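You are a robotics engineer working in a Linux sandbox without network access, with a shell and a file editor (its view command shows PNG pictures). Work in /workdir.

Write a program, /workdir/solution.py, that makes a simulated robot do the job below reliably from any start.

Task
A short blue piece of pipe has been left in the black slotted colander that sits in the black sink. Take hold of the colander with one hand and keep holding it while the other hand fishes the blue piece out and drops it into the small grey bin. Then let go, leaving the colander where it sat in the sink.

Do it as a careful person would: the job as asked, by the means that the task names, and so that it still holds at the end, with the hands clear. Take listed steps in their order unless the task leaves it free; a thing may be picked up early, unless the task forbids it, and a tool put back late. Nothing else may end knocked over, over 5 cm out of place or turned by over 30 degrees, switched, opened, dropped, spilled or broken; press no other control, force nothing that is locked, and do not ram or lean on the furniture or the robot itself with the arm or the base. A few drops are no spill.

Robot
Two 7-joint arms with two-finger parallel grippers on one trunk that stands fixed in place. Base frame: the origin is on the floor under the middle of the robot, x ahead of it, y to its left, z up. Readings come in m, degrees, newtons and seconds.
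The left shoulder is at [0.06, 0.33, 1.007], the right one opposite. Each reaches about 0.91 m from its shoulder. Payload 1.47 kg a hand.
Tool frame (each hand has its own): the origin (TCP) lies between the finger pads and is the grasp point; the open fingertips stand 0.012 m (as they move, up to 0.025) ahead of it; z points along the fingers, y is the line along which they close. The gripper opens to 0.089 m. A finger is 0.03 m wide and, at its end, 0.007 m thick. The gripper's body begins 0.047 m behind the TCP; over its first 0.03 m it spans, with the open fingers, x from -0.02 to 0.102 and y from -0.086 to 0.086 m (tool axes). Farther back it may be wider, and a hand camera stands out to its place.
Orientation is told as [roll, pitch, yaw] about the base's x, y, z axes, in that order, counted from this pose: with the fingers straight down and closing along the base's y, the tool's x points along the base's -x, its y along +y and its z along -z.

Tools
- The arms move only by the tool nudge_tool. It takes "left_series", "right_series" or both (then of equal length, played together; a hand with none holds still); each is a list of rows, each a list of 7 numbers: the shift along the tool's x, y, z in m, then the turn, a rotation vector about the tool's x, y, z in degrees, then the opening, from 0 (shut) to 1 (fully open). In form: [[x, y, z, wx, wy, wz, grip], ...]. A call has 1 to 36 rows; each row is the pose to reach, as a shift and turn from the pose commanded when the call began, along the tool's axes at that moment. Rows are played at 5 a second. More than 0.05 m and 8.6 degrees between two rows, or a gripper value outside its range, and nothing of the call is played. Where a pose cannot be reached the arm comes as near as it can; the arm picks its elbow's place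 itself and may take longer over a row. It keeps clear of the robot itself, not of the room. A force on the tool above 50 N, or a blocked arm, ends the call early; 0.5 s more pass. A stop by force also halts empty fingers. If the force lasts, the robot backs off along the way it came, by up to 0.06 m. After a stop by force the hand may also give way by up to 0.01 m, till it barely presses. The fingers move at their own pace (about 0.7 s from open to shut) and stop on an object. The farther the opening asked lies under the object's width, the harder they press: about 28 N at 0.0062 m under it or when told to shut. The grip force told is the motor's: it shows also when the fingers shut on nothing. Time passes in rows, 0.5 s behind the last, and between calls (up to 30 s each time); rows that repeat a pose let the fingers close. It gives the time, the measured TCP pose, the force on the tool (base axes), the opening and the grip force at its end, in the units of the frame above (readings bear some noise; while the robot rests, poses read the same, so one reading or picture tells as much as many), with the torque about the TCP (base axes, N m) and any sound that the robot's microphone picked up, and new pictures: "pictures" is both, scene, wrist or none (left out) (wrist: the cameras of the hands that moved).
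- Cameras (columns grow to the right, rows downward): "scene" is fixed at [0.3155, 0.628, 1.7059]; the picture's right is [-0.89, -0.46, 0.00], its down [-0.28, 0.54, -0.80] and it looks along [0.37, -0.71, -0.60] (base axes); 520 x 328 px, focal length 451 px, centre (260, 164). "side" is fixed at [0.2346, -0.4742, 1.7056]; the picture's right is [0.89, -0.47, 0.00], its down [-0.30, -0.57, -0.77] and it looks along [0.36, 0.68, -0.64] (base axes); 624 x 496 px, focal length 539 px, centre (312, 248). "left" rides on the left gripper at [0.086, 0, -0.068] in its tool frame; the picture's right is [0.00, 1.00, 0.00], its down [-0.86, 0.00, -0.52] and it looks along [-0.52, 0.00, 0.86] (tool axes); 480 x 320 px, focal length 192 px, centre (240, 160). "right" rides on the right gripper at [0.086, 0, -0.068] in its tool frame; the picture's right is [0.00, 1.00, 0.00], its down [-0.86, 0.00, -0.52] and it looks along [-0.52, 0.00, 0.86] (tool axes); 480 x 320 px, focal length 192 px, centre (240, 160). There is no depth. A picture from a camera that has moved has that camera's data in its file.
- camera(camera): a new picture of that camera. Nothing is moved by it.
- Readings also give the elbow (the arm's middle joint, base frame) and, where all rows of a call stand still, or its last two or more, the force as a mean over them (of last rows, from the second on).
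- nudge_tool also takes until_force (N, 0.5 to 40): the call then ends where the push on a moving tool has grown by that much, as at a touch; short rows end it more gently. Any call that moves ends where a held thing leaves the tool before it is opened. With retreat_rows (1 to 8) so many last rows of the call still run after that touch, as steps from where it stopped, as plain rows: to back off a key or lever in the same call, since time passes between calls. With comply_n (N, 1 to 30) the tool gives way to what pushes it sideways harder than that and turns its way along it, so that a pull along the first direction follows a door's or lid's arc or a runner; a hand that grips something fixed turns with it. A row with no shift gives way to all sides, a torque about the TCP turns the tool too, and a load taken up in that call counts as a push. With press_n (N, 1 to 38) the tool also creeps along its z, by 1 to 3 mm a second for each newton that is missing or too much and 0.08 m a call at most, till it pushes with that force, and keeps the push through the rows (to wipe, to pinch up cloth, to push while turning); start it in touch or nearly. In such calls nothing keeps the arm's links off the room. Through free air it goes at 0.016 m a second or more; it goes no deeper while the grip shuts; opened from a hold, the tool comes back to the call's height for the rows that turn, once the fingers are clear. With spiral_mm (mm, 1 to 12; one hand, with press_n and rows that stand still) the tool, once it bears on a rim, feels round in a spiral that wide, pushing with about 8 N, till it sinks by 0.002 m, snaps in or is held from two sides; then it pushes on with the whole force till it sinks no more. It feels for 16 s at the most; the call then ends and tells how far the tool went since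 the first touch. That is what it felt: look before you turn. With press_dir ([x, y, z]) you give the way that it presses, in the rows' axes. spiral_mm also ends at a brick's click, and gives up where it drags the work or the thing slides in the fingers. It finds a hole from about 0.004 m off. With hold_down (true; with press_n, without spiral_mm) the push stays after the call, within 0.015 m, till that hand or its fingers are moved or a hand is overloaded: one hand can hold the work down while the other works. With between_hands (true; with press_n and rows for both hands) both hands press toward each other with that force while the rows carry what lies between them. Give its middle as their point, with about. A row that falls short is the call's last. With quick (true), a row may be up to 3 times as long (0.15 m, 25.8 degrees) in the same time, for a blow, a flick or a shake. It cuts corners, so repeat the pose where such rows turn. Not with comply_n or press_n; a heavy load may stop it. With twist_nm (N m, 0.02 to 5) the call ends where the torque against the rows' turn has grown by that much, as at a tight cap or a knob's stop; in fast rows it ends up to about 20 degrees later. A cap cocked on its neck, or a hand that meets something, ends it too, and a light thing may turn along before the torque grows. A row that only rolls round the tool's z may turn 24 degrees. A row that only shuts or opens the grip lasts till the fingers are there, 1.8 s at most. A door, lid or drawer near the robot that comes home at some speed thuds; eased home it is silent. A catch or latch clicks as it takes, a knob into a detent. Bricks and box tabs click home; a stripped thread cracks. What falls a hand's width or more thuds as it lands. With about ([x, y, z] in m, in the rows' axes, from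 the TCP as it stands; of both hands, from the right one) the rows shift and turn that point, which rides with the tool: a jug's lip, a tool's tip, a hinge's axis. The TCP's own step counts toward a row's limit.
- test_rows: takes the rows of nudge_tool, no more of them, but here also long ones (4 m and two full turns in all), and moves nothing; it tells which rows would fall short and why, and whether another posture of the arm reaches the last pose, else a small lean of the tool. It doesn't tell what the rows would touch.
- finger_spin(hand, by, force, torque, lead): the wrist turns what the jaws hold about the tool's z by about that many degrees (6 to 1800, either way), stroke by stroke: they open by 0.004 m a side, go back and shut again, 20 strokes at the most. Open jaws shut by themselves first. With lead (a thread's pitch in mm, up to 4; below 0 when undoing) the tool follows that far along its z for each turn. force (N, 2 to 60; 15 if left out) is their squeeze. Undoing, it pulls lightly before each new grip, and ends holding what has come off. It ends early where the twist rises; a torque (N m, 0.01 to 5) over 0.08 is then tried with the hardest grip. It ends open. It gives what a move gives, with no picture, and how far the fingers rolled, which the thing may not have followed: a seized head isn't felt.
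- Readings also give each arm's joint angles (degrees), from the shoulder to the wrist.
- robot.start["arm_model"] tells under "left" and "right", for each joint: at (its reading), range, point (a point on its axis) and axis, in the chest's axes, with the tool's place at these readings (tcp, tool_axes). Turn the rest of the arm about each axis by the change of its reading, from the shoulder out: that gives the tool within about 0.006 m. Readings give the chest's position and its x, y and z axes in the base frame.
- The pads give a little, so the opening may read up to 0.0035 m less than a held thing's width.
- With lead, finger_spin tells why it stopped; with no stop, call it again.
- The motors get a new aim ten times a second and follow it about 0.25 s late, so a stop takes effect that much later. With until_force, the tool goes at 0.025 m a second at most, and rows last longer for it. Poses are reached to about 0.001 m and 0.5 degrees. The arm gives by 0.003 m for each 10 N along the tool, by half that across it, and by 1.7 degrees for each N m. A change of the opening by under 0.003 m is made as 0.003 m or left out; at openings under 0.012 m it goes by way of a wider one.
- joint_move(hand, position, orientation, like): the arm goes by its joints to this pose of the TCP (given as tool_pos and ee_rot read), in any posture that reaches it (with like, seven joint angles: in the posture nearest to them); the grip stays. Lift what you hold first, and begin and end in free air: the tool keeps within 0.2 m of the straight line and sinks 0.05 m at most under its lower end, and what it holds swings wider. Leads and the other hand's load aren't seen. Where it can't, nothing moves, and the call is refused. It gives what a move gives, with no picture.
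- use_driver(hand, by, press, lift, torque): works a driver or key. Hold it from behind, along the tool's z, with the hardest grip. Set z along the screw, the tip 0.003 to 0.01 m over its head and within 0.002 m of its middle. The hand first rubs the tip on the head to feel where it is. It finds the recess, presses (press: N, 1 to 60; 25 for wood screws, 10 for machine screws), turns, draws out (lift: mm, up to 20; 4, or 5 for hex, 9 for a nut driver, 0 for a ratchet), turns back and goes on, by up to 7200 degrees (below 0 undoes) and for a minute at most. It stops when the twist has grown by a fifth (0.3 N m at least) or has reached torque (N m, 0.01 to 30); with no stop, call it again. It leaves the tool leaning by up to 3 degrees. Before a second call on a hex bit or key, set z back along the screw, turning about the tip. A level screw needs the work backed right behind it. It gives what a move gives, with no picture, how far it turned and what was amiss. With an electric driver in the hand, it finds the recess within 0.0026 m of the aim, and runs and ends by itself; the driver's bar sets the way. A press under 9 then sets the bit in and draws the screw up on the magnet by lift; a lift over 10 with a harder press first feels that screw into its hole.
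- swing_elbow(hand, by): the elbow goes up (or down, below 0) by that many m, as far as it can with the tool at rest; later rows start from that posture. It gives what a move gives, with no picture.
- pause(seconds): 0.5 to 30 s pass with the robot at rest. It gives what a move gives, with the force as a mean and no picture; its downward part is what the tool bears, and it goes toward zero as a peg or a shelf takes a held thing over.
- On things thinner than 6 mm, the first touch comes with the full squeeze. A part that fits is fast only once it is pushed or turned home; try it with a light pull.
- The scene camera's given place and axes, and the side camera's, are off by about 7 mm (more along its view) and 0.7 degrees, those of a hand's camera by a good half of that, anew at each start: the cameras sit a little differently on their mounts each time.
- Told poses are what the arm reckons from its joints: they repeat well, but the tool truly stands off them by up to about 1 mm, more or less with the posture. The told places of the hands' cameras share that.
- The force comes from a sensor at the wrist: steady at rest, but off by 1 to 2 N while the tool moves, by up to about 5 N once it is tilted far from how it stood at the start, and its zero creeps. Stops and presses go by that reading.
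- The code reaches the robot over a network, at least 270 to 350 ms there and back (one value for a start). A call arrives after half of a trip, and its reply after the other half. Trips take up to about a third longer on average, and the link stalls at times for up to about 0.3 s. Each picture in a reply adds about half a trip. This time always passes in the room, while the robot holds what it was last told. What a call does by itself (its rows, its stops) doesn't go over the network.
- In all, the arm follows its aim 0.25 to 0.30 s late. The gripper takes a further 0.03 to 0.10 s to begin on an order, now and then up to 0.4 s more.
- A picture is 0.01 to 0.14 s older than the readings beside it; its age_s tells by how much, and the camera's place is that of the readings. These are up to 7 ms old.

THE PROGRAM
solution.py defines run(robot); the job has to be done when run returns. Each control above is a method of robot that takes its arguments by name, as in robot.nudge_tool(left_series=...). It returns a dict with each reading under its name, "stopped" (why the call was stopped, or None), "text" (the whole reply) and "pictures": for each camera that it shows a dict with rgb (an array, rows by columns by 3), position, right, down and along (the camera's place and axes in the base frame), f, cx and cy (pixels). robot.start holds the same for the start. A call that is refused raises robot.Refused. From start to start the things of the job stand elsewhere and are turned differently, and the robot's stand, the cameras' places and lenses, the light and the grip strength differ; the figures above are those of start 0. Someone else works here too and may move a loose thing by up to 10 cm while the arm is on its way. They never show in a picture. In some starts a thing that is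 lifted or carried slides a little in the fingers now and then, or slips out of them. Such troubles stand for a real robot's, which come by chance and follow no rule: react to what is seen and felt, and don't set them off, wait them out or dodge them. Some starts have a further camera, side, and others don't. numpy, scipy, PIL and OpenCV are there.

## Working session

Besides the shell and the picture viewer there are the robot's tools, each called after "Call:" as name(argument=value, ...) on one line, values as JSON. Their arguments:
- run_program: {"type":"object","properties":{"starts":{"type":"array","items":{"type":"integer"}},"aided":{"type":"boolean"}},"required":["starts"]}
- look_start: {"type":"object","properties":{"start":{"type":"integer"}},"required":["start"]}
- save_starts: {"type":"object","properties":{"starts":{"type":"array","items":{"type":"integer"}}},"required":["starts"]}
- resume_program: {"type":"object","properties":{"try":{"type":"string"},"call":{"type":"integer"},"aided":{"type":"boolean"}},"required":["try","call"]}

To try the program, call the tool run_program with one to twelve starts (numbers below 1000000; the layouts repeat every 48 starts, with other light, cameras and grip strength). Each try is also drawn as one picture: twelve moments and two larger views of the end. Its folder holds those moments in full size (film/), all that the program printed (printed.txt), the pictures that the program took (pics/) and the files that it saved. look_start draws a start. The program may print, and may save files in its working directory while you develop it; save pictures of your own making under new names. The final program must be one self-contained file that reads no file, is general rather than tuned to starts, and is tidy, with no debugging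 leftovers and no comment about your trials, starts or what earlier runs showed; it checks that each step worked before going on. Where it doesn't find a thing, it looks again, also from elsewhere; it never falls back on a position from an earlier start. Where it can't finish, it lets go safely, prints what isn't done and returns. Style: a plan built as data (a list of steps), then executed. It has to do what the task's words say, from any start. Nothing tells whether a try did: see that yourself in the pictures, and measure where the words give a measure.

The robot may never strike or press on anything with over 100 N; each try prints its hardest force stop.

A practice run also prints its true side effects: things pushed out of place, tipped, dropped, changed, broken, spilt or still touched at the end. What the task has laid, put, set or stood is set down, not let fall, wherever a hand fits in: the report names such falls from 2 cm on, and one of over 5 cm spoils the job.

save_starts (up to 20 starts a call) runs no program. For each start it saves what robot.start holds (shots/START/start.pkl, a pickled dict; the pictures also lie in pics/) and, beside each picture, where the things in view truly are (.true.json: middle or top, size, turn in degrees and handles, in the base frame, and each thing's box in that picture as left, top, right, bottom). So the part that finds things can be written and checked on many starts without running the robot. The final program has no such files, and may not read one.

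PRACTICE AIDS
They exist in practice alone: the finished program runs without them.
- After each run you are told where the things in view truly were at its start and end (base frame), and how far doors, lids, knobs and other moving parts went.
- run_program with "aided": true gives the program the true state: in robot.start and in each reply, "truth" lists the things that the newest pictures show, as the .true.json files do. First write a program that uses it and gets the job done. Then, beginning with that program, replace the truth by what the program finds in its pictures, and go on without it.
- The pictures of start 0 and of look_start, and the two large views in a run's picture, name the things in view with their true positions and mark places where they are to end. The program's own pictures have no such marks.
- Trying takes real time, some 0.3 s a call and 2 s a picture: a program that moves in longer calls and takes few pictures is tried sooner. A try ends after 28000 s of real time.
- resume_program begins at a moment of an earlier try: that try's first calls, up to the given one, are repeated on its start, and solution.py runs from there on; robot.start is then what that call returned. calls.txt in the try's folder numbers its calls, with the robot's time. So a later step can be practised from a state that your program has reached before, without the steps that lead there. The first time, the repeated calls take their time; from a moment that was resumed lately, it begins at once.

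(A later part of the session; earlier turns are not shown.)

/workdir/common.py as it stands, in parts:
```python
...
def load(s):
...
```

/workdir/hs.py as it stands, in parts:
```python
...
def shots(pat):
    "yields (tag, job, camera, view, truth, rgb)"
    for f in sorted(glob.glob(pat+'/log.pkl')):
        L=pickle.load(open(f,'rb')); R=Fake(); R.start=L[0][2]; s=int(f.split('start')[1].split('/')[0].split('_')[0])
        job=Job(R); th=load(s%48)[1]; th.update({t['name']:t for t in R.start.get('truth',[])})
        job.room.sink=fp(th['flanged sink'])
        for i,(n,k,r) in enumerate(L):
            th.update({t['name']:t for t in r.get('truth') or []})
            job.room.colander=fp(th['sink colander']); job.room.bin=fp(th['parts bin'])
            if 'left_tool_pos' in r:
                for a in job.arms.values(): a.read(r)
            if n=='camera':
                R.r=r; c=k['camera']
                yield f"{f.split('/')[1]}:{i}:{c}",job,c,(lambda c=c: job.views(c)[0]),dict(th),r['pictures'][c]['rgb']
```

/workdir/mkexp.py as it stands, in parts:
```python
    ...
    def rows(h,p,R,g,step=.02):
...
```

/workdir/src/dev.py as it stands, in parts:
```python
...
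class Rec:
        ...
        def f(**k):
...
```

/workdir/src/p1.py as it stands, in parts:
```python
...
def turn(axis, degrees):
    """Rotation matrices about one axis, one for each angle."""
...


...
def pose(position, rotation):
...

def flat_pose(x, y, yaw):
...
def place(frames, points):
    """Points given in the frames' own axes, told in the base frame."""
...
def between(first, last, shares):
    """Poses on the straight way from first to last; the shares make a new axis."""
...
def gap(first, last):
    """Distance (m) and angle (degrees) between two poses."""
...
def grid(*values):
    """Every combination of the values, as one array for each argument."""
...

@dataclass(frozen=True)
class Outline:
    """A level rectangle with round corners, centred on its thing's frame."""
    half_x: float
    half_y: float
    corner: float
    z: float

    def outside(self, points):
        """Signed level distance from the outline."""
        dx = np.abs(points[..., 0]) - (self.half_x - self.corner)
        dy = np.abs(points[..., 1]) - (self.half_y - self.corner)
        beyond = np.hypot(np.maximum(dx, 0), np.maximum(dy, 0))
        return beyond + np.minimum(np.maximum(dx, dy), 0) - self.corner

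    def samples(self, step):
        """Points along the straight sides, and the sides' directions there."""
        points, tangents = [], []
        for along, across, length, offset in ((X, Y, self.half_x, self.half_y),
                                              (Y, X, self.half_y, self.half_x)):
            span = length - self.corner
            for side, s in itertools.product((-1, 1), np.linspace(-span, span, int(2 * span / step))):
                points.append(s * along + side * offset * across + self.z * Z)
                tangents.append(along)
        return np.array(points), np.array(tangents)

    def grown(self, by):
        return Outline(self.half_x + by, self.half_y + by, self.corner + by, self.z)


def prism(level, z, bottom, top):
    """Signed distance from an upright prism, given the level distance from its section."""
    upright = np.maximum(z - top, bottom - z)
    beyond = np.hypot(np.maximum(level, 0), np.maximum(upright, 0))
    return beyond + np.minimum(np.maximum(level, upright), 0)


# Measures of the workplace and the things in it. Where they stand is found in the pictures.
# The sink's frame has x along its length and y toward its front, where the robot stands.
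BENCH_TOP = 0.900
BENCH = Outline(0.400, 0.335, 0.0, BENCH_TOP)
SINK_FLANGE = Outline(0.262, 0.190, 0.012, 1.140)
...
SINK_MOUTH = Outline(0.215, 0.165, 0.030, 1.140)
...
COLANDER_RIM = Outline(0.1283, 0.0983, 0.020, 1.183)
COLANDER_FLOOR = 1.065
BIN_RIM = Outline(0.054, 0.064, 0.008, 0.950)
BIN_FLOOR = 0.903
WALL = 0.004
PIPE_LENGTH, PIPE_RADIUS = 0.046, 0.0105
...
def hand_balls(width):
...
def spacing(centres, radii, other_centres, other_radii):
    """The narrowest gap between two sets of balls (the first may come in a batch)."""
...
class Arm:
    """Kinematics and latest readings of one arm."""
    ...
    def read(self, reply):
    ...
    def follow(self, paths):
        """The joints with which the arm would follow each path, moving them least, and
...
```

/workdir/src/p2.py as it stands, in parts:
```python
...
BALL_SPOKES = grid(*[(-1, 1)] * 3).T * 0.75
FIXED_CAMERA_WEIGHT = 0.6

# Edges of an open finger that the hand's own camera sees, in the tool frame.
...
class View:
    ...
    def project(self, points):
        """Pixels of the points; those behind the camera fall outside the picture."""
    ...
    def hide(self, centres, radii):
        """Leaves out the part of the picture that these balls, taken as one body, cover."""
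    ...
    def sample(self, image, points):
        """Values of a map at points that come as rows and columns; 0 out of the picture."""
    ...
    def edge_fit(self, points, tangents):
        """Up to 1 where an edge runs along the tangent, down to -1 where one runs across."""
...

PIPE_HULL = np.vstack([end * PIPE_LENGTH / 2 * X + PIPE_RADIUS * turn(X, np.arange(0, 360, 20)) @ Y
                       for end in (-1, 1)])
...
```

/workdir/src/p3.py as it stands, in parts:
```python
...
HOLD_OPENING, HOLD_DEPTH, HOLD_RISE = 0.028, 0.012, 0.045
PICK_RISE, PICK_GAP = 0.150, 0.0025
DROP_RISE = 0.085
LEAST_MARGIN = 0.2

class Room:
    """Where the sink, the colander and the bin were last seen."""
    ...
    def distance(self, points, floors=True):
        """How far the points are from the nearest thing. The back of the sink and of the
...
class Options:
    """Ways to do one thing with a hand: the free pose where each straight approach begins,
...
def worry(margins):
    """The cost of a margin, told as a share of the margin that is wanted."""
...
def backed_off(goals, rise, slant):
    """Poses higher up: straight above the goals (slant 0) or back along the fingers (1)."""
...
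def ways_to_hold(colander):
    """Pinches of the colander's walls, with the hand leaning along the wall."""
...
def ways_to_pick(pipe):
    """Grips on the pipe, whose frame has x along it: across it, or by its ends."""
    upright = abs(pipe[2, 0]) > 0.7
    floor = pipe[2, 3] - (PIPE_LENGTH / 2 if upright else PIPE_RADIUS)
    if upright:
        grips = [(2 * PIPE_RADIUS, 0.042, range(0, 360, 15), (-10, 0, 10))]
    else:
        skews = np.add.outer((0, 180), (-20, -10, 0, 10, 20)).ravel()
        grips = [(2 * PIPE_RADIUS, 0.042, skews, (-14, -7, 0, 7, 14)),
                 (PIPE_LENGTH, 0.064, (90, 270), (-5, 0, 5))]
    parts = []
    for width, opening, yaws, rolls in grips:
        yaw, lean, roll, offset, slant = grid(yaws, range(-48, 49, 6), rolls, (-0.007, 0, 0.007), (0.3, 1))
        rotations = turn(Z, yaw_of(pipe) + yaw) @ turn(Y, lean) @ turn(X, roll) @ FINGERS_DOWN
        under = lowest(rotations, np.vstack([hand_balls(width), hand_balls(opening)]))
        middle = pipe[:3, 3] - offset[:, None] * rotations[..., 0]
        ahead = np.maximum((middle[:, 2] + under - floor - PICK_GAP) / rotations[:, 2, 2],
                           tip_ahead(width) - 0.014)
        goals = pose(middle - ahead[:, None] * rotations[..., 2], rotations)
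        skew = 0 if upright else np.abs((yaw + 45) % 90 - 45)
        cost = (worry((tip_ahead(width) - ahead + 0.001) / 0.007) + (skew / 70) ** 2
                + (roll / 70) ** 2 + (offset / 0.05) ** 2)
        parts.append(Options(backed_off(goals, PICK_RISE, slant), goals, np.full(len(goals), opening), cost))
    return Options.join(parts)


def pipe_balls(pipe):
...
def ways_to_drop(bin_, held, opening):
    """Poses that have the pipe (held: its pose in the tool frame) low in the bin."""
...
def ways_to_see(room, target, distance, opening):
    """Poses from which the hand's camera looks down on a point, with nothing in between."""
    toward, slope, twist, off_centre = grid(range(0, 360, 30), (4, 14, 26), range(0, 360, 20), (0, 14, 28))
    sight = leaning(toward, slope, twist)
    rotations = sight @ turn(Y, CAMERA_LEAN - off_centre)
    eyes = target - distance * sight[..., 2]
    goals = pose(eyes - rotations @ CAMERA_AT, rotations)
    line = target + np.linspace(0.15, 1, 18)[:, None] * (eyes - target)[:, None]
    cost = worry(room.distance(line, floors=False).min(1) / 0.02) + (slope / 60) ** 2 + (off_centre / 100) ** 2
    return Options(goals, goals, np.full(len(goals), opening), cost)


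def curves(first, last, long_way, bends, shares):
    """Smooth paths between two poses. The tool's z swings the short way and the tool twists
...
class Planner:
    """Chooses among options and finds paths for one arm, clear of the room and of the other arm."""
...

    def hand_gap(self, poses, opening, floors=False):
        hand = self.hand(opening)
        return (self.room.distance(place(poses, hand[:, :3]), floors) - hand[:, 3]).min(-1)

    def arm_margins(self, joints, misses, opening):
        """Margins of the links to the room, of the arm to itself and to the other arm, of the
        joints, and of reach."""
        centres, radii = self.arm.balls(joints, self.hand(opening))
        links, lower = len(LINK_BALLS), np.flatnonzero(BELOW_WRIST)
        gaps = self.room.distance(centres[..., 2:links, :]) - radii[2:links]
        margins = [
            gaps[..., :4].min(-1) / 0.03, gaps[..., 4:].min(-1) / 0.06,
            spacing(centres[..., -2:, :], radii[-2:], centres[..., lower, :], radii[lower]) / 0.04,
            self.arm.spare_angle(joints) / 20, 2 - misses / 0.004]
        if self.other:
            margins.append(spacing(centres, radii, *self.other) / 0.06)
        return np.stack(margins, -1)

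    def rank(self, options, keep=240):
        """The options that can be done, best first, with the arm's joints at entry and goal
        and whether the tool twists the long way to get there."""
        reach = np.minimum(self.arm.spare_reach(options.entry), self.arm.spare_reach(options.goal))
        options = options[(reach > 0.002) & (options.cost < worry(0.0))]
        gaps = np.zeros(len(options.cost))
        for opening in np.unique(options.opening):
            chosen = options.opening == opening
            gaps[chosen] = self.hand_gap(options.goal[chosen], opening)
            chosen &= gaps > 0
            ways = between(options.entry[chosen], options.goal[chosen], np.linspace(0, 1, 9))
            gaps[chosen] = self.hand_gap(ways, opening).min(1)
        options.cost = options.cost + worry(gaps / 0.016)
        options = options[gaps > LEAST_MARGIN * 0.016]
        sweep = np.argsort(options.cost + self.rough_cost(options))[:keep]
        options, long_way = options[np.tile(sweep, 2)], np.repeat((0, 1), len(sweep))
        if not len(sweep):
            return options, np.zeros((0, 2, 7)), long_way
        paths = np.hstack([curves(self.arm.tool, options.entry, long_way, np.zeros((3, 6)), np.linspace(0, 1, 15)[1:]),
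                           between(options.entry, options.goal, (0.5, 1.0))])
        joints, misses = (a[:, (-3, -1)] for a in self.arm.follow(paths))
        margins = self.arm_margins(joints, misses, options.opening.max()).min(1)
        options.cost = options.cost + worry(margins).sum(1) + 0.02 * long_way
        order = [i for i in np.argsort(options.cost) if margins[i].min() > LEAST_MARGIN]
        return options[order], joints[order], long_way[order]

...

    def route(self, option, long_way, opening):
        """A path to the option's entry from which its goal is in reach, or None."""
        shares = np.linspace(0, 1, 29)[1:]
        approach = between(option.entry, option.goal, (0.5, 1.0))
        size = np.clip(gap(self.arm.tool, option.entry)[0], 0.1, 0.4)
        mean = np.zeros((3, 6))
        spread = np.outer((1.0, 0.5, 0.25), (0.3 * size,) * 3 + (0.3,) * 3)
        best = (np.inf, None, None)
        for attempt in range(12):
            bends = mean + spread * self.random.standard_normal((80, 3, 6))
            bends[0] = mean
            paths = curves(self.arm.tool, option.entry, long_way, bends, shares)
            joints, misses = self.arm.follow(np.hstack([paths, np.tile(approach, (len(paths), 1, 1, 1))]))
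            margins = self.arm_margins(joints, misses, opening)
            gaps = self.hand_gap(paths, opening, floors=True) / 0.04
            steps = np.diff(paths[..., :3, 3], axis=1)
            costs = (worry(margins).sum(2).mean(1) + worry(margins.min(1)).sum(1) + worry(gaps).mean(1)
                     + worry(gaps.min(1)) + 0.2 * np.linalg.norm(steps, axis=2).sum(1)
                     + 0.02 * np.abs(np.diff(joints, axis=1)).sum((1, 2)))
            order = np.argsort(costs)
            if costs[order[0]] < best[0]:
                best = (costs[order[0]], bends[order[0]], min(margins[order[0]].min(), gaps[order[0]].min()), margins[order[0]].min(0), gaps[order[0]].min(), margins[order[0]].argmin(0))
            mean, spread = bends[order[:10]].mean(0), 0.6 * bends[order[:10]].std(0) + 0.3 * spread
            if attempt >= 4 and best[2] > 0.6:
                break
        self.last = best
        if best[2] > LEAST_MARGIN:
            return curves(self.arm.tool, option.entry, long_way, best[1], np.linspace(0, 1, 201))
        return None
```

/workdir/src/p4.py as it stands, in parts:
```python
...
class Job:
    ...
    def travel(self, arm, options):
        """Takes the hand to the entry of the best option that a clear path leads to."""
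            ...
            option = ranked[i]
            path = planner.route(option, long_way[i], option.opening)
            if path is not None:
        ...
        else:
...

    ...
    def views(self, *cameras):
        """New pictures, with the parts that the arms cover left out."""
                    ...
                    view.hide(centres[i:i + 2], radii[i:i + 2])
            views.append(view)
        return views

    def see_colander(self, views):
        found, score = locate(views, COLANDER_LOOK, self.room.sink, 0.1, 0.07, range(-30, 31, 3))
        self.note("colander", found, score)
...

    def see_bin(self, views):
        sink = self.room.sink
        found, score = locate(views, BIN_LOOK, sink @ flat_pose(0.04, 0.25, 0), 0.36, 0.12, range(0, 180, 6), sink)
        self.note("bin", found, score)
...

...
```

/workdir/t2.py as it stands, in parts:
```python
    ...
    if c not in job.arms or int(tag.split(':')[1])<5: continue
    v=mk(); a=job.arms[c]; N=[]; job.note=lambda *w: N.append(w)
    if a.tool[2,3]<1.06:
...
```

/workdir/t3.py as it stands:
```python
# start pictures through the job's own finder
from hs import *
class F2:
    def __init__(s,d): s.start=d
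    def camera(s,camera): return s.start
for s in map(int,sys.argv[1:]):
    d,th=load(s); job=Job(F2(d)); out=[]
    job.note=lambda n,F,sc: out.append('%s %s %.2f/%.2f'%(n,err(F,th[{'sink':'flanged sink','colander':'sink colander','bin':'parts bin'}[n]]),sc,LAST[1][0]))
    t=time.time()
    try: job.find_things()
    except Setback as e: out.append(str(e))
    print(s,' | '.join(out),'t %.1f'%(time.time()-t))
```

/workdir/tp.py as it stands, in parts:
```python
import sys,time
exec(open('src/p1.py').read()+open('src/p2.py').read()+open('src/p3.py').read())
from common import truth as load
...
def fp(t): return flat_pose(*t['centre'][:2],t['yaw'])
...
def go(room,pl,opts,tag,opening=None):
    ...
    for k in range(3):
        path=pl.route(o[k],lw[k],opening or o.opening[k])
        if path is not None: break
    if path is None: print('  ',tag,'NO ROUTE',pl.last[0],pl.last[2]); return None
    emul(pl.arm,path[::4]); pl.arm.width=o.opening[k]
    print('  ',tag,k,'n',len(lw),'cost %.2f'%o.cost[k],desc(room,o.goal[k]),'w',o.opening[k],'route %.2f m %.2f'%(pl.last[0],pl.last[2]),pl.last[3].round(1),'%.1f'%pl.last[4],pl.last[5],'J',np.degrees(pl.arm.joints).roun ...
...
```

View /workdir/view/a.png

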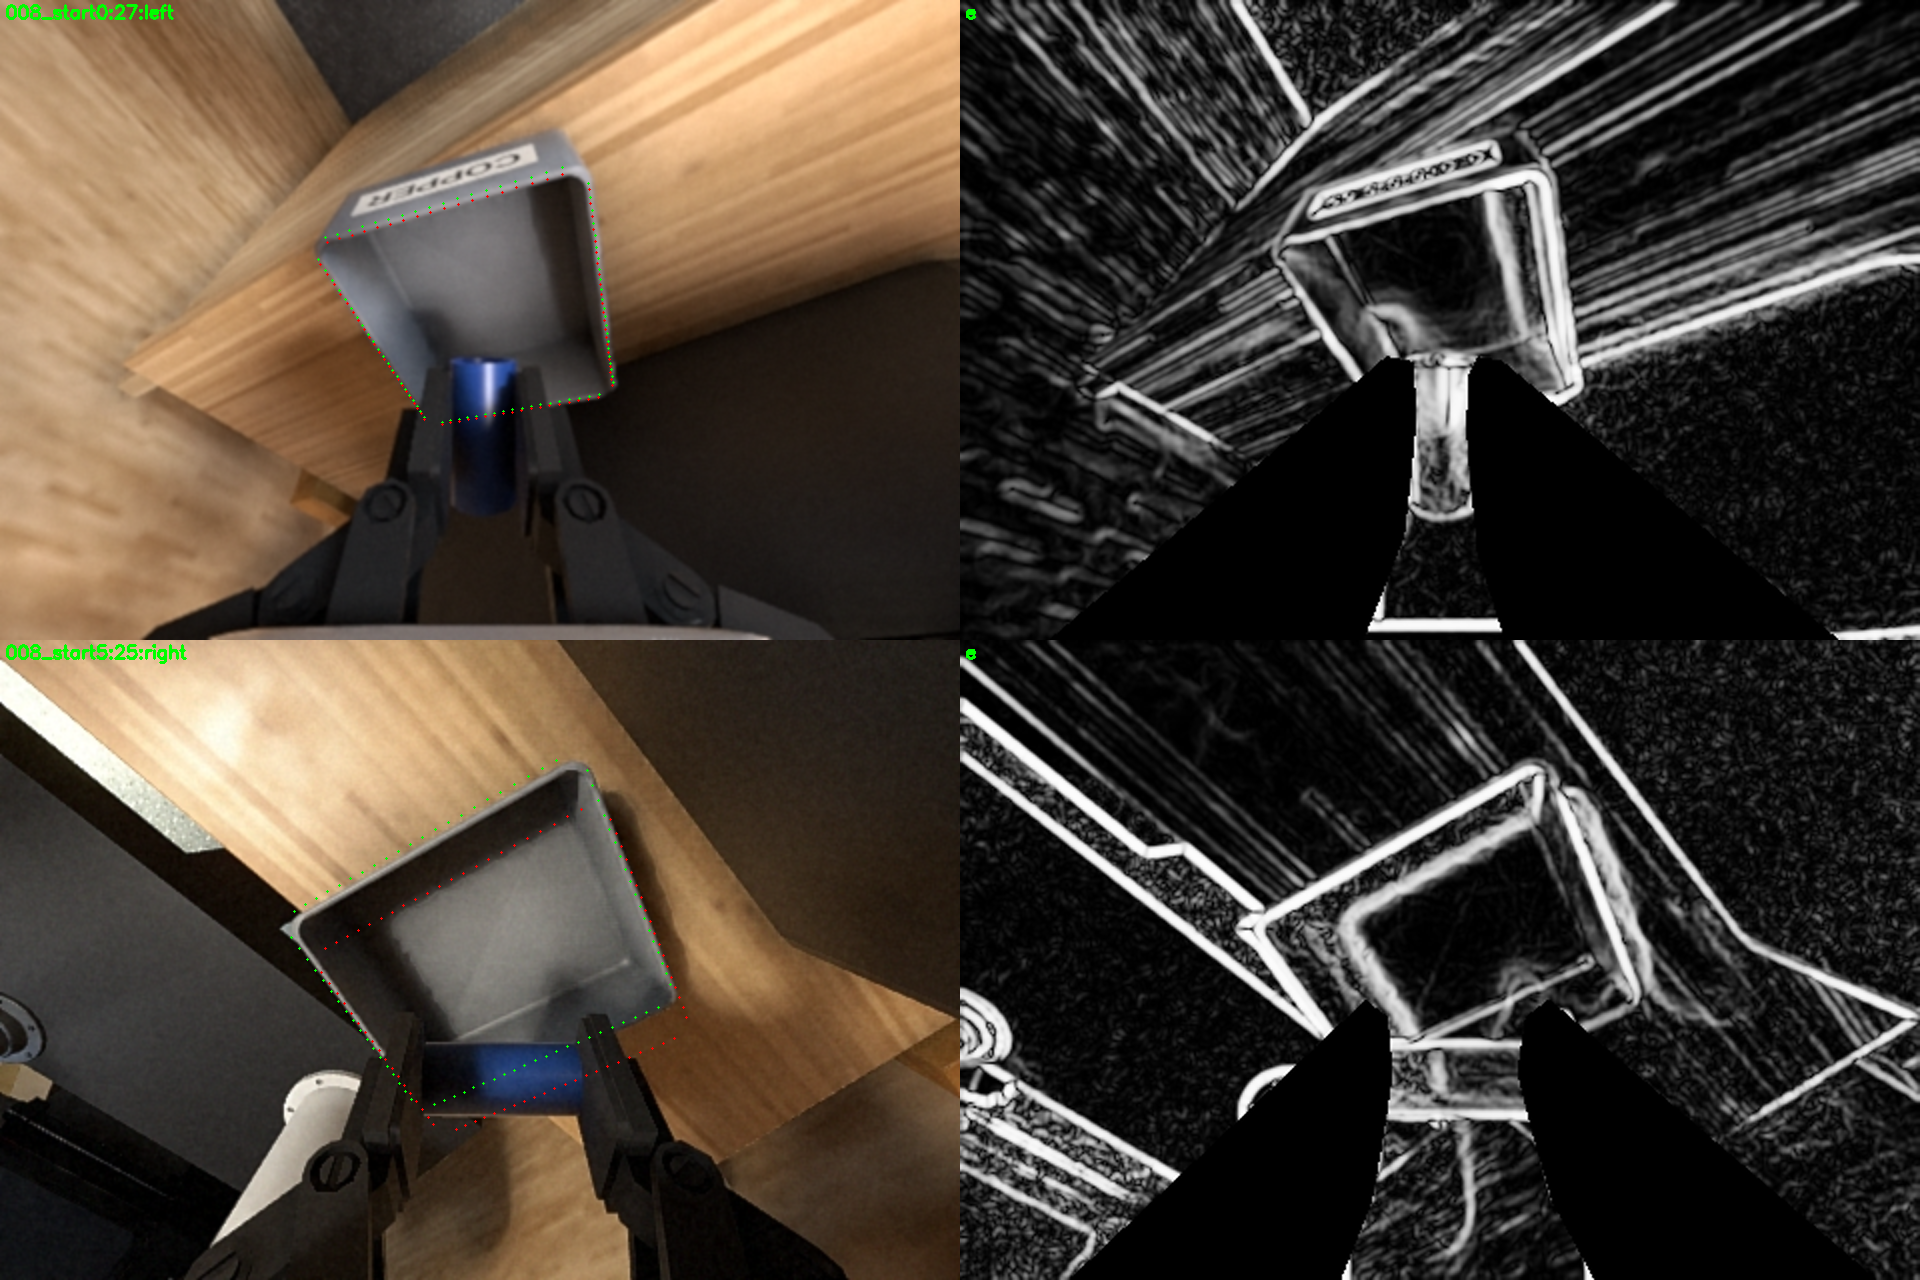

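```bash
cd /workdir && python - <<'EOF'
s=open('src/p2.py').read()
a=s.index('@dataclass(frozen=True)\nclass Look'); b=s.index('PIPE_HULL =')
s=s[:a]+'''@dataclass(frozen=True)
class Look:
    """How an open, rectangular thing appears. Each cue is an outline at the thing's top with
    what an edge, wood, darkness and brightness count for along it. The thing is sought on a
    grid of the given cell size."""
    cues: tuple
    cell: float


SINK_LOOK = Look(((SINK_FLANGE, 1.0, 0, 0, 0), (SINK_MOUTH, 1.0, 0, 0, 0),
                  (SINK_FLANGE.grown(-0.015), 0, -0.8, 0, 0), (SINK_FLANGE.grown(-0.06), 0, -0.7, 0, 0),
                  (SINK_FLANGE.grown(0.02), 0, 0.7, 0, 0)), 0.01)
COLANDER_LOOK = Look(((COLANDER_RIM.grown(0.0017), 1.0, 0, 0, 0), (COLANDER_RIM.grown(-0.0017), 1.0, 0, 0, 0),
                      (COLANDER_RIM.grown(-0.012), 0, -1.0, 0, -0.5)), 0.004)
BIN_LOOK = Look(((BIN_RIM.grown(0.001), 1.0, 0, 0, 0), (BIN_RIM.grown(-0.0015), 1.0, 0, 0, 0),
                 (BIN_RIM.grown(-0.008), 0, -1.2, -0.15, 0), (BIN_RIM.grown(-0.032), 0, -0.6, -0.6, 0),
                 (BIN_RIM.grown(0.009), 0, 0.7, 0, 0)), 0.004)


def top_view(views, points, sink):
    """Edges (two maps), wood, darkness and brightness that the views show on a level grid."""
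    maps, cover = 0, LEAST_SIGHT
    for view in views:
        sight = view.sight(points, sink)
        edges = view.sample(view.edges, points) @ (1, 1j)
        normal = np.exp(0.5j * np.angle(edges))
        pixels = view.project(points) @ (1, 1j)
        level = sum(unit * (np.gradient(pixels, axis=axis) * np.conj(normal)).real
                    for unit, axis in ((1, 1), (1j, 0)))
        edges = -np.abs(edges) * np.exp(2j * np.angle(level))
        maps = maps + sight[..., None] * np.dstack([edges.real, edges.imag, view.sample(view.tones, points)])
        cover = cover + sight[..., None]
    return (maps / cover).astype(np.float32)


def search(views, look, frame, half_x, half_y, yaws, sink):
    """For each yaw, the scores and poses of the likeliest places in a rectangle round a frame."""
    top, cell = look.cues[0][0], look.cell
    pad = int((np.hypot(top.half_x, top.half_y) + 0.03) / cell)

    def level_grid(columns, rows):
        x, y = np.meshgrid(np.arange(-columns, columns + 1), np.arange(-rows, rows + 1))
        return np.dstack([x * cell, y * cell, np.full(x.shape, top.z)])

    area = level_grid(int(half_x / cell) + pad, int(half_y / cell) + pad)
    maps, patch = top_view(views, place(frame, area), sink), level_grid(pad, pad)
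    for yaw in yaws:
        own, template = patch @ turn(Z, yaw), 0
        lengthwise = np.abs(own[..., 1]) - top.half_y > np.abs(own[..., 0]) - top.half_x
        course = np.where(lengthwise, 1, -1) * np.exp(2j * np.radians(yaw))
        for outline, edge, *tones in look.cues:
            line = np.exp(-(outline.outside(own) / cell) ** 2)[..., None]
            worth = np.dstack([edge * course.real, edge * course.imag, np.ones(own.shape) * tones])
            template = template + worth * line / line.sum()
        template = template.astype(np.float32)
        scores = sum(cv2.matchTemplate(maps[..., i], template[..., i], cv2.TM_CCORR) for i in range(5))
        for _ in range(2):
            row, column = np.unravel_index(scores.argmax(), scores.shape)
            yield scores[row, column], frame @ flat_pose(*area[row + pad, column + pad, :2], yaw)
            cv2.circle(scores, (int(column), int(row)), 4, -9.0, -1)


def refine(views, look, frame, sink):
    """The nearby pose that fits the views best, and its score."""
    samples = [outline.samples(look.cell) for outline, *_ in look.cues]
    points, tangents = (np.vstack(a)[None] for a in zip(*samples))
    worth = np.vstack([np.tile(cue[1:], (len(own), 1)) / len(own) for cue, (own, _) in zip(look.cues, samples)])
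    sights = np.array([view.sight(place(frame, points), sink) for view in views])
    sights /= sights.sum(0) + LEAST_SIGHT

    def moved(step):
        return frame @ flat_pose(*step[:2] * look.cell / 2, step[2])

    def misfit(step):
        trial = moved(step)
        spots, ways = place(trial, points), tangents @ trial[:3, :3].T
        return -sum((np.dstack([view.edge_fit(spots, ways), view.sample(view.tones, spots)])
                     * worth * sight[..., None]).sum() for view, sight in zip(views, sights))

    start = min(grid(*[(-1.5, 0, 1.5)] * 3).T, key=misfit)
    result = minimize(misfit, start, method="Nelder-Mead",
                      options={"initial_simplex": start + 0.7 * np.eye(4, 3), "xatol": 0.1, "fatol": 0.005})
    return moved(result.x), -result.fun


def locate(views, look, frame, half_x, half_y, yaws, last_seen=None, sink=None):
    """The pose of a thing near a frame, and how well the views bear it out."""
    guesses = [] if last_seen is None else [last_seen]
    for _, guess in sorted(search(views, look, frame, half_x, half_y, yaws, sink), key=lambda found: -found[0]):
        apart = (gap(guess, other) for other in guesses)
        if len(guesses) < 5 and all(shift > 2 * look.cell or 8 < angle < 172 for shift, angle in apart):
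            guesses.append(guess)
    fits = [refine(views, look, guess, sink) for guess in guesses]
    best = max(fits, key=lambda fit: fit[1])
    LAST[:] = [0, [max([f[1] for f in fits if gap(f[0], best[0])[0] > 0.008 or 5 < gap(f[0], best[0])[1] < 175], default=0)]]
    return best


LAST = []


'''+s[b:]
s=s.replace("FIXED_CAMERA_WEIGHT = 0.6\n","FIXED_CAMERA_WEIGHT, LEAST_SIGHT = 0.6, 0.15\n")
open('src/p2.py','w').write(s)
s=open('src/p1.py').read()
s=s.replace("self.corner + by, self.z)","max(self.corner + by, 0.0), self.z)")
open('src/p1.py','w').write(s)
s=open('src/p4.py').read()
s=s.replace("range(-30, 31, 3))","range(-30, 31, 3), self.room.colander)").replace("range(0, 180, 6), sink)","range(0, 180, 6), self.room.bin, sink)")
s=s.replace('''            views.append(view)
''','''            if self.load is not None:
                balls = pipe_balls(self.fisher.tool @ self.load)
                view.hide(balls[:, :3], balls[:, 3] + 0.003)
            views.append(view)
''')
open('src/p4.py','w').write(s)
s=open('hs.py').read()
s=s.replace('''            if n=='camera':
''','''            if n=='camera':
                job.load=None
                for a in job.arms.values():
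                    if a.squeeze>5 and a.width>.012: job.fisher=a; job.load=pose([0,0,.012],turn(Z,90 if a.width>.035 else 0))
''')
open('hs.py','w').write(s)
s=open('t2.py').read()
s=s.replace("job.note=lambda *w: N.append(w)","job.note=lambda *w: N.append(w); job.room.bin=job.room.bin@flat_pose(.05,0,0); job.room.colander=None")
open('t2.py','w').write(s)
EOF
python t3.py $(seq 0 47) > o1.txt & python t2.py 'runs/008*' | sort > o2.txt; wait; sed 's/  */ /g' o1.txt | awk 'NR%3==0 || /^(11|32|40|44|39|31) /'; awk 'NR%2' o2.txt
```

```text
2 sink [0.9 1. 0. ] 0.91/0.66 | colander [ 1.1 0.8 -0.1] 0.97/0.51 | bin [ 4.4 -3.9 -0. ] 1.40/0.71 t 1.3
5 sink [-4.9 -0.7 -0.6] 1.01/0.77 | colander [-7.1 1.1 0.1] 1.22/0.82 | bin [-0.6 -3.2 0.3] 1.45/0.00 t 1.0
8 sink [-1.4 -2. 0.2] 1.23/0.90 | colander [-2.3 -4.7 -0.1] 1.52/0.00 | bin [-0.3 -4. -0.7] 1.47/0.83 t 1.0
11 sink [-4.9 0.4 -0.5] 0.97/0.66 | colander [-5.6 -0.5 0.2] 0.71/0.61 | bin [-1.6 0.5 0.2] 1.40/0.80 t 1.2
14 sink [1.4 0.8 0.2] 1.04/0.70 | colander [ 2.7 0.6 -0. ] 1.22/0.00 | bin [-1.2 -1.1 -0.2] 1.23/0.86 t 1.3
17 sink [ 0.6 -1.9 -0.1] 1.07/0.75 | colander [-2.1 -1.1 -0. ] 1.35/0.00 | bin [ 1.3 -2.5 0.1] 1.42/1.08 t 1.0
20 sink [-0.3 -2.7 -0.1] 1.11/0.78 | colander [-2.2 -1.8 -0.6] 1.11/0.00 | bin [ 0.1 -1.7 -0.2] 1.25/0.00 t 1.3
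23 sink [-2.8 -0. -0.5] 0.96/0.79 | colander [0.4 2.6 0.1] 1.07/0.75 | bin [2.7 0.4 0.2] 1.56/1.17 t 1.2
26 sink [ 4.6 -0.3 0. ] 1.08/0.85 | colander [ 6.4 -1.9 -0.4] 1.03/0.71 | bin [ 2.4 -1. 0. ] 1.39/0.82 t 1.1
29 sink [-4.9 0.2 -0.2] 0.89/0.64 | colander [-5.5 0.3 -0.5] 1.30/0.00 | bin [-1.3 -1. 0.8] 1.20/0.65 t 1.2
31 sink [-1.2 1.1 -0. ] 0.96/0.71 | colander [-6.6 2. -2.3] 0.92/0.72 | bin [ 0.5 -1.5 -0.1] 1.33/0.00 t 1.2
32 sink [-2.8 1.1 0. ] 1.03/0.78 | colander [-1.8 -7.4 -2.9] 0.65/0.56 | bin [-0.7 -0.3 -0.7] 1.51/0.90 t 1.0
35 sink [-1.3 1.3 -0. ] 0.89/0.65 | colander [ 0.1 -0.4 0.5] 1.15/0.00 | bin [ 1.2 -1.6 -0.7] 1.43/0.89 t 1.2
38 sink [-4.3 -2.3 0.4] 1.26/0.91 | colander [-3.8 -0.8 1.5] 1.19/0.00 | bin [-3.5 -2.5 0.4] 1.48/1.04 t 1.2
39 sink [-2.3 0.4 0.6] 0.98/0.74 | colander [10.1 3.2 0.3] 0.89/0.85 | bin [ 2.1 -0.2 -0. ] 1.17/0.78 t 1.2
40 sink [ 2.8 -0.8 0.7] 0.87/0.56 | colander [0.9 2.2 0.3] 0.79/0.55 | bin [-1.1 -0.5 -0.3] 1.56/0.00 t 0.9
41 sink [-0.1 -3.1 -0.3] 1.37/1.02 | colander [-2.9 -1.5 -0.4] 1.45/0.00 | bin [ 0.4 -1.5 -0.3] 1.45/0.72 t 1.2
44 sink [ 0.1 -6.5 -0.2] 1.23/0.94 | colander [ 0.9 -8. -0.4] 0.88/0.00 | bin [ 0.8 -2.5 0.3] 1.37/0.79 t 1.3
47 sink [-3.1 -0.2 -0. ] 1.03/0.70 | colander [-1.8 0.7 -0.3] 1.31/0.87 | bin [-2.9 0.1 -0.5] 1.26/0.74 t 1.2
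bin 1.14/0.89 [ 0.4 -4.6 -0.2] 008_start5:25:right
bin 1.15/0.87 [ 0.5 -4.4  0.1] 008_start5:31:right
bin 1.21/1.08 [-10.2  -6.8   0.3] 008_start0:27:left
bin 1.23/0.73 [-1.9 -3.3 -0.9] 008_start5:34:right
bin 1.23/0.80 [-0.8 -2.   0.3] 008_start2:37:right
bin 1.23/0.81 [-0.8 -2.   0.2] 008_start2:40:right
bin 1.26/0.62 [-0.3 -4.1  0.7] 008_start5:38:right
bin 1.27/0.61 [-1.5 -3.7 -0.1] 008_start5:37:right
bin 1.28/1.02 [ 1.9  0.8 -0.2] 008_start0:34:left
bin 1.30/1.03 [ 2.   0.6 -0.3] 008_start0:33:left
bin 1.31/1.02 [ 1.9  0.8 -0.3] 008_start0:37:left
bin 1.33/0.61 [0.6 0.1 0.1] 008_start44:33:left
bin 1.40/0.98 [-0.4 -2.6 -0.1] 008_start40:26:left
bin 1.43/1.04 [-0.2 -0.9 -0. ] 008_start6:32:right
bin 1.52/0.88 [ 2.4 -0.6 -0. ] 008_start4:34:right
bin 1.62/0.80 [ 2.4 -1.8 -0.5] 008_start8:31:right
col 0.35/0.34 [-48.1  62.1   1.2] 008_start21:31:right
col 0.38/0.31 [2.2 1.8 0.7] 008_start21:29:right
col 0.84/0.60 [-0.8 -5.9  1. ] 008_start5:15:right
col 0.87/0.62 [ 0.  -5.1  0.6] 008_start5:10:right
col 0.92/0.65 [ 1.8 -0.1  0.8] 008_start7:12:right
col 0.93/0.67 [-0.9 -1.4  1.6] 008_start0:15:left
col 0.97/0.72 [0.  1.8 0.5] 008_start6:10:right
col 0.98/0.78 [ 0.9 -1.9  0.7] 008_start8:10:right
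col 1.00/0.73 [-2.9 -3.1  0.8] 008_start44:15:left
col 1.01/0.76 [ 1.  -1.7  0.9] 008_start8:15:right
col 1.02/0.68 [-2.  -0.8  1.1] 008_start0:10:left
col 1.04/0.69 [2.5 1.8 0.3] 008_start21:8:right
col 1.07/0.67 [ 2.2  2.8 -0.1] 008_start21:17:right
col 1.07/0.76 [-2.8 -2.4 -0.1] 008_start44:10:left
col 1.09/0.71 [-2.3 -0.4  0.9] 008_start0:7:left
col 1.10/0.67 [2.5 2.8 0.2] 008_start21:12:right
col 1.12/0.79 [ 1.4  3.4 -0.1] 008_start4:8:right
col 1.14/0.78 [-3.1 -3.2 -0.1] 008_start1:12:right
col 1.19/0.90 [-3.8  2.2  0.2] 008_start2:17:right
col 1.21/0.82 [ 0.2 -3.6  1.5] 008_start40:36:right
col 1.21/1.06 [ 0.8  3.3 -0.1] 008_start4:39:left
col 1.23/1.07 [ 2.3 -2.5  0.1] 008_start8:37:left
col 1.30/1.00 [-1.8  3.7  0.8] 008_start2:8:right
colboth 0.98/0.80 [ 1.4  0.5 -0.1] 008_start7:13:left
colboth 1.05/0.82 [1.1 2.9 0.6] 008_start21:13:left
colboth 1.15/1.03 [ 0.9 -1.7 -0.2] 008_start8:11:left
colboth 1.22/0.79 [ 0.1 -2.7  1. ] 008_start0:11:right
colboth 1.34/1.00 [-0.5 -3.1 -0.4] 008_start1:13:left
colboth 1.41/1.04 [1.7 2.8 0.7] 008_start4:13:left
```

```bash
cd /workdir && python - <<'EOF'
s=open('src/p2.py').read()
s=s.replace('''(BIN_RIM.grown(-0.008), 0, -1.2, -0.15, 0), (BIN_RIM.grown(-0.032), 0, -0.6, -0.6, 0),
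                 (BIN_RIM.grown(0.009), 0, 0.7, 0, 0)), 0.004)''','''(BIN_RIM.grown(-0.006), 0, -1.2, -0.15, 0), (BIN_RIM.grown(-0.032), 0, -0.6, -0.6, 0),
                 (BIN_RIM.grown(0.007), 0, 0.4, 0, 0), (BIN_FOOT.grown(-0.006), 0, -1.2, 0, 0),
                 (BIN_FOOT.grown(0.007), 0, 0.4, 0, 0)), 0.004)''')
s=s.replace("for outline, edge, *tones in look.cues:","for outline, edge, *tones in (cue for cue in look.cues if cue[0].z == top.z):")
s=s.replace('''Each cue is an outline at the thing's top with
    what an edge, wood, darkness and brightness count for along it. The thing is sought on a
    grid of the given cell size."""''','''Each cue is an outline, the first of them its top,
    with what an edge, wood, darkness and brightness count for along it. The thing is sought on
    a grid of the given cell size."""''')
open('src/p2.py','w').write(s)
s=open('src/p1.py').read()
s=s.replace("BIN_FLOOR = 0.903\n","BIN_FOOT = Outline(0.054, 0.064, 0.008, BENCH_TOP)\nBIN_FLOOR = 0.904\n")
open('src/p1.py','w').write(s)

s=open('src/p3.py').read()
s=s.replace('''    def hand_gap(self, poses, opening, floors=False):
        hand = self.hand(opening)
        return (self.room.distance(place(poses, hand[:, :3]), floors) - hand[:, 3]).min(-1)
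''','''    def hand_margin(self, poses, opening, floors=False):
        """The hand's margin to the room; the fingers may come nearer than the palm."""
        hand = self.hand(opening)
        gaps = self.room.distance(place(poses, hand[:, :3]), floors) - hand[:, 3]
        return (gaps / np.interp(hand[:, 2], (-0.2, -0.07, 0.0), (0.04, 0.022, 0.014))).min(-1)
''')
s=s.replace('''        gaps = self.room.distance(centres[..., 2:links, :]) - radii[2:links]
        margins = [
            gaps[..., :4].min(-1) / 0.03, gaps[..., 4:].min(-1) / 0.06,
''','''        margins = [
            (self.room.distance(centres[..., 2:links, :]) - radii[2:links]).min(-1) / 0.07,
''')
s=s.replace("self.hand_gap(options.goal[chosen], opening)","self.hand_margin(options.goal[chosen], opening)").replace("self.hand_gap(ways, opening).min(1)","self.hand_margin(ways, opening).min(1)")
s=s.replace("worry(gaps / 0.016)","worry(gaps)").replace("gaps > LEAST_MARGIN * 0.016","gaps > LEAST_MARGIN")
s=s.replace("options.cost = options.cost + worry(margins).sum(1) + 0.02 * long_way","options.cost = options.cost + worry(margins).sum(1) + 0.01 * np.abs(joints[:, 0] - self.arm.joints).sum(1)")
a=s.index("    def route(self")
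s=s[:a]+'''    def route(self, option, long_way):
        """A path to the option's entry from which its goal is in reach, or None. Paths are
        drawn at random, again and again round the best ones so far."""
        shares = np.linspace(0, 1, 31)
        approach = np.tile(between(option.entry, option.goal, (0.5, 1.0)), (80, 1, 1, 1))
        near_ends = np.clip(1.2 - 4 * np.minimum(shares, 1 - shares), 0, 1)
        leaving = np.clip(1.2 - 4 * np.r_[shares, 1, 1], 0, 1)[:, None]
        size = np.clip(gap(self.arm.tool, option.entry)[0], 0.1, 0.4)
        mean, spread = np.zeros((3, 6)), np.outer((1.0, 0.5, 0.25), (0.3 * size,) * 3 + (0.3,) * 3)
        best_cost, best_margin, best_bends = np.inf, 0.0, None
        for attempt in range(12):
            bends = mean + spread * self.random.standard_normal((len(approach), 3, 6))
            bends[0] = mean
            paths = curves(self.arm.tool, option.entry, long_way, bends, shares)
            joints, misses = self.arm.follow(np.hstack([paths, approach]))
            hand = self.hand_margin(paths, option.opening, floors=True) / (2.5 - 1.5 * near_ends)
            margins = np.dstack([self.arm_margins(joints, misses, option.opening), hand[:, [*range(31), -1, -1]]])
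            margins += leaving * np.maximum(0.5 - margins[:, :1], 0)
            costs = (worry(margins).mean(1).sum(1) + worry(margins.min(1)).sum(1)
                     + 0.2 * np.linalg.norm(np.diff(paths[..., :3, 3], axis=1), axis=2).sum(1)
                     + 0.02 * np.abs(np.diff(joints, axis=1)).sum((1, 2)))
            order = np.argsort(costs)
            if costs[order[0]] < best_cost:
                best_cost, best_margin, best_bends = costs[order[0]], margins[order[0]].min(), bends[order[0]]
                self.last = (best_cost, 0, best_margin, margins[order[0]].min(0), 0, margins[order[0]].argmin(0))
            if attempt >= 4 and best_margin > 0.7:
                break
            mean, spread = bends[order[:10]].mean(0), 0.6 * bends[order[:10]].std(0) + 0.3 * spread
        if best_margin < LEAST_MARGIN:
            return None
        return curves(self.arm.tool, option.entry, long_way, best_bends, np.linspace(0, 1, 401))
'''
s=s.replace('''    cost = worry(room.distance(line, floors=False).min(1) / 0.02) + (slope / 60) ** 2 + (off_centre / 100) ** 2
''','''    cost = (worry(room.distance(line, floors=False).min(1) / 0.02) + worry(room.distance(goals[:, :3, 3]) / 0.1)
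            + (slope / 60) ** 2 + (off_centre / 100) ** 2)
''')
s=s.replace("Options(backed_off(goals, PICK_RISE, slant)","Options(backed_off(goals, rise, slant)")
s=s.replace('''    if upright:
        grips = [''','''    rise = DEEP_RISE if abs(floor - COLANDER_FLOOR) < 0.02 else SHALLOW_RISE
    if upright:
        grips = [''')
s=s.replace("PICK_RISE, PICK_GAP = 0.150, 0.0025\nDROP_RISE = 0.085\n","DEEP_RISE, SHALLOW_RISE, PICK_GAP = 0.150, 0.085, 0.0025\n").replace("DROP_RISE","SHALLOW_RISE")
open('src/p3.py','w').write(s)
s=open('tp.py').read()
s=s.replace("pl.route(o[k],lw[k],opening or o.opening[k])","pl.route(o[k],lw[k])").replace("path[::4]","path[::8]")
open('tp.py','w').write(s)
s=open('src/p4.py').read()
s=s.replace("planner.route(option, long_way[i], option.opening)","planner.route(option, long_way[i])")
open('src/p4.py','w').write(s)
EOF
cat > tq.py <<'EOF'
# feasibility of picks over the colander floor, with the hold chosen for the usual place
from tp import *
def setup(s,shift=(0,0,0),quiet=True):
    d,th=load(s); arms={h:Arm(h,d) for h in('left','right')}
    room=Room(); room.sink=fp(th['flanged sink']); room.colander=fp(th['sink colander'])@flat_pose(*shift); room.bin=fp(th['parts bin'])
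    pipe=room.colander@pose([0,-.03,1.0755],np.eye(3))
    f,h=sorted(arms.values(),key=lambda a:np.linalg.norm(a.shoulder[:2]-room.colander[:2,3]))
    go(room,Planner(room,f,h),ways_to_see(room,room.colander[:3,3]+Z*1.07,.30,.064),'see')
    H,Hj,Hl=Planner(room,h).rank(ways_to_hold(room.colander))
    P,Pj,_=Planner(room,f).rank(ways_to_pick(pipe)); held=np.linalg.inv(P.goal[0])@pipe
    D,Dj,_=Planner(room,f,load=held).rank(ways_to_drop(room.bin,held,P.opening[0]))
    H=H[:60]; H.cost[:]=0
    for i in range(len(H.cost)):
        hb=h.balls(Hj[i,1],hand_balls(WALL))
        for O,J in((P,Pj),(D,Dj)):
            H.cost[i]+=(O.cost[:100]+worry(spacing(*f.balls(J[:100],hand_balls(.064)),*hb).min(1)/.06)).min()
    H.cost-=H.cost.min()
    o=go(room,Planner(room,h,f),H,'hold'); line(h,o.goal); h.width=WALL
    return room,f,h
if __name__=='__main__':
  for s in map(int,sys.argv[1:]):
    print(s); room,f,h=setup(s); rows={}
    for yaw in(0,45,90):
        ex=.023*abs(np.cos(np.radians(yaw)))+.0105*abs(np.sin(np.radians(yaw))); ey=.023*abs(np.sin(np.radians(yaw)))+.0105*abs(np.cos(np.radians(yaw)))
        for iv,v in enumerate(np.array((-1,-.8,-.4,0,.4,.8,1))*(.0955-ey)):
            t=''
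            for u in np.array((-1,-.85,-.5,0,.5,.85,1))*(.1255-ex):
                o,_,_=Planner(room,f,h).rank(ways_to_pick(room.colander@pose([u,v,1.0755],turn(Z,yaw))),keep=100)
                t+=' %.1f%s'%(o.cost[0],'e' if o.opening[0]>.05 else 'a') if len(o.cost) else '  -- '
            rows[iv]=rows.get(iv,'')+t+'  |'
    for r in rows.values(): print(r)
EOF
python t2.py 'runs/008_start[05]' | grep bin | sort | head -4; (python tq.py 29 37 > o1.txt & python tq.py 0 44 > o2.txt; wait); cut -c1-170 o1.txt o2.txt
```

```text
bin 0.71/0.70 [ 0.4 -4.5  0.1] 008_start5:31:right
bin 0.73/0.72 [  2.7 -30.5 -89.9] 008_start5:25:right
bin 1.02/0.70 [ 1.5  1.1 -0.4] 008_start0:27:left
bin 1.05/0.60 [-0.9 -4.1  0.5] 008_start5:40:right
29
   see 0 n 239 cost 0.07 p[  0.7   3.8 126.7] lean 31 to 93 camdir -78 w 0.064 route 0.19 m 1.07 [1.1 2.6 1.9 2.  2.3 2.4] 0.0 [ 0  0  0 30  0 21] J [ 46.   2. -45.  77. 
   hold 0 n 4 cost 0.45 p[  8.7   9.8 118.3] lean 60 to -0 camdir -0 w 0.028 route 0.39 m 0.64 [0.8 2.7 0.9 2.  0.6 1.8] 0.0 [32 30 30 31 30 30] J [ 37.  36.  -1.  48.  5
  --   --   --  0.9e  --   --   --   |  --  1.8a 0.8a 0.8a 1.3a  --   --   |  --   --  0.7a 0.5a 0.7a  --   --   |
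  --   --   --  0.5e  --   --   --   | 2.1a 0.4a 0.3a 0.4a 0.6e 0.6e  --   |  --   --  0.4a 0.3a 0.4a  --   --   |
 0.9a 0.5a 0.4a 0.3e 0.4a 0.4a 1.0a  | 1.1a 0.3a 0.2a 0.2e 0.2e 0.6e  --   |  --   --  0.3a 0.3a 0.4a  --   --   |
 1.0a 0.6a 0.7a 0.5e 0.7a 0.9a 1.3a  | 0.9a 0.3a 0.2a 0.3e 0.5e 1.1e  --   |  --   --  0.4a 0.4a 0.5a  --   --   |
  --   --   --   --   --   --   --   |  --   --   --   --   --   --   --   |  --   --   --   --   --   --   --   |
  --   --   --   --   --   --   --   |  --   --   --   --   --   --   --   |  --   --   --   --   --   --   --   |
  --   --   --   --   --   --   --   |  --   --   --   --   --   --   --   |  --   --   --   --   --   --   --   |
37
   see 0 n 238 cost 0.07 p[  0.1   2.9 126.9] lean 28 to 75 camdir -111 w 0.064 route 0.19 m 0.95 [1.3 1.9 1.  2.  2.  2.1] 0.0 [30  0  0 30 30 21] J [-29.   3.  51.  74.
   hold 0 n 43 cost 0.14 p[  8.5   9.8 118.7] lean 50 to -0 camdir -0 w 0.028 route 0.39 m 0.50 [1.5 2.6 0.5 2.  0.9 1.9] 0.0 [32  0  0  1 30 30] J [ 34.  14.  -3.  74.  
  --   --   --  0.5e  --   --   --   |  --  1.5a 0.7a 0.8a 1.2a  --   --   |  --   --  0.6a 0.3a 0.5a  --   --   |
  --   --   --  0.3e  --   --   --   | 1.6a 0.3a 0.3a 0.4a 0.6e 0.6e  --   |  --   --  0.3a 0.3a 0.5a  --   --   |
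 0.6a 0.4a 0.5a 0.3e 0.4a 0.4a 0.8a  | 0.9a 0.2a 0.1a 0.2e 0.2e 0.6e  --   |  --   --  0.3a 0.3a 0.4a  --   --   |
 0.6a 0.4a 0.5a 0.3e 0.3a 0.5a 0.8a  | 0.8a 0.2a 0.2a 0.3a 0.4a 0.8a  --   |  --   --  0.4a 0.3a 0.5a 0.9e  --   |
  --   --   --   --   --   --   --   |  --   --  0.6a 0.6a 1.2a  --   --   |  --   --   --  0.8a 1.2a  --   --   |
  --   --   --   --   --   --   --   |  --   --   --   --   --   --   --   |  --   --   --  0.9a  --   --   --   |
  --   --   --   --   --   --   --   |  --   --   --   --   --   --   --   |  --   --   --   --   --   --   --   |
0
   see 0 n 238 cost 0.06 p[  4.8   1.3 126.5] lean 34 to 9 camdir -177 w 0.064 route 0.17 m 1.70 [1.7 2.9 1.9 2.  1.8 1.9] 0.0 [ 0  0 32 30  1 22] J [ 31.  11. -22.  68. 
   hold 0 n 22 cost 0.16 p[-12.8   6.3 118.7] lean 50 to 90 camdir -90 w 0.028 route 0.22 m 1.42 [2.1 3.  1.4 2.  1.6 1.9] 0.0 [30  0 30 30 30 30] J [ 30.  28. -17.  58. 
  --   --   --   --   --   --   --   |  --   --  1.1a 0.8a 1.1a  --   --   |  --   --  1.1a 0.7a  --   --   --   |
  --   --   --   --   --   --   --   |  --  0.6a 0.4a 0.3a 0.5a  --   --   |  --   --  0.6a 0.4a  --   --   --   |
 1.0a 0.6a 0.3a 0.3a 1.1a  --   --   | 1.1a 0.5a 0.2a 0.1a 0.5a  --   --   |  --   --  0.7a 0.4a  --   --   --   |
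 0.6a 0.4a 0.2a 0.1a 0.4a  --   --   | 1.1a 0.5a 0.3a 0.1a 0.4a  --   --   |  --  1.1e 0.3e 0.2e 0.5e  --   --   |
  --  1.2a 0.6a 0.6a  --   --   --   |  --   --  1.0a 0.4a  --   --   --   |  --   --   --   --   --   --   --   |
  --   --   --   --   --   --   --   |  --   --   --   --   --   --   --   |  --   --   --   --   --   --   --   |
  --   --   --   --   --   --   --   |  --   --   --   --   --   --   --   |  --   --   --   --   --   --   --   |
44
   see 0 n 130 cost 0.12 p[  4.5   2.6 126.4] lean 35 to 27 camdir -156 w 0.064 route 0.31 m 0.74 [2.1 2.9 0.7 2.  0.8 2.7] 0.0 [32  0 32 30  0 11] J [ 28.  28. -20.  45.
   hold 0 n 1 cost 0.33 p[-12.8   5.1 118.1] lean 65 to 90 camdir -90 w 0.028 route 0.32 m 0.71 [1.7 2.6 0.7 2.  1.4 1.8] 0.0 [32  0 30 30 30 30] J [ 18.  43.   0.  44.  
  --   --   --   --   --   --   --   |  --   --   --  1.1a  --   --   --   |  --   --   --  1.0a  --   --   --   |
  --   --   --   --   --   --   --   |  --   --  0.9a 0.4a  --   --   --   |  --   --  1.5a 0.5a  --   --   --   |
  --   --  0.5a 0.4a  --   --   --   |  --   --  0.4a 0.2a  --   --   --   |  --   --   --  0.7a  --   --   --   |
  --   --  0.3a 0.6a  --   --   --   |  --  1.1a 0.5a 0.3a  --   --   --   |  --   --  0.6e 0.9a  --   --   --   |
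  --   --  1.3a  --   --   --   --   |  --   --   --   --   --   --   --   |  --   --   --   --   --   --   --   |
  --   --   --   --   --   --   --   |  --   --   --   --   --   --   --   |  --   --   --   --   --   --   --   |
  --   --   --   --   --   --   --   |  --   --   --   --   --   --   --   |  --   --   --   --   --   --   --   |
```

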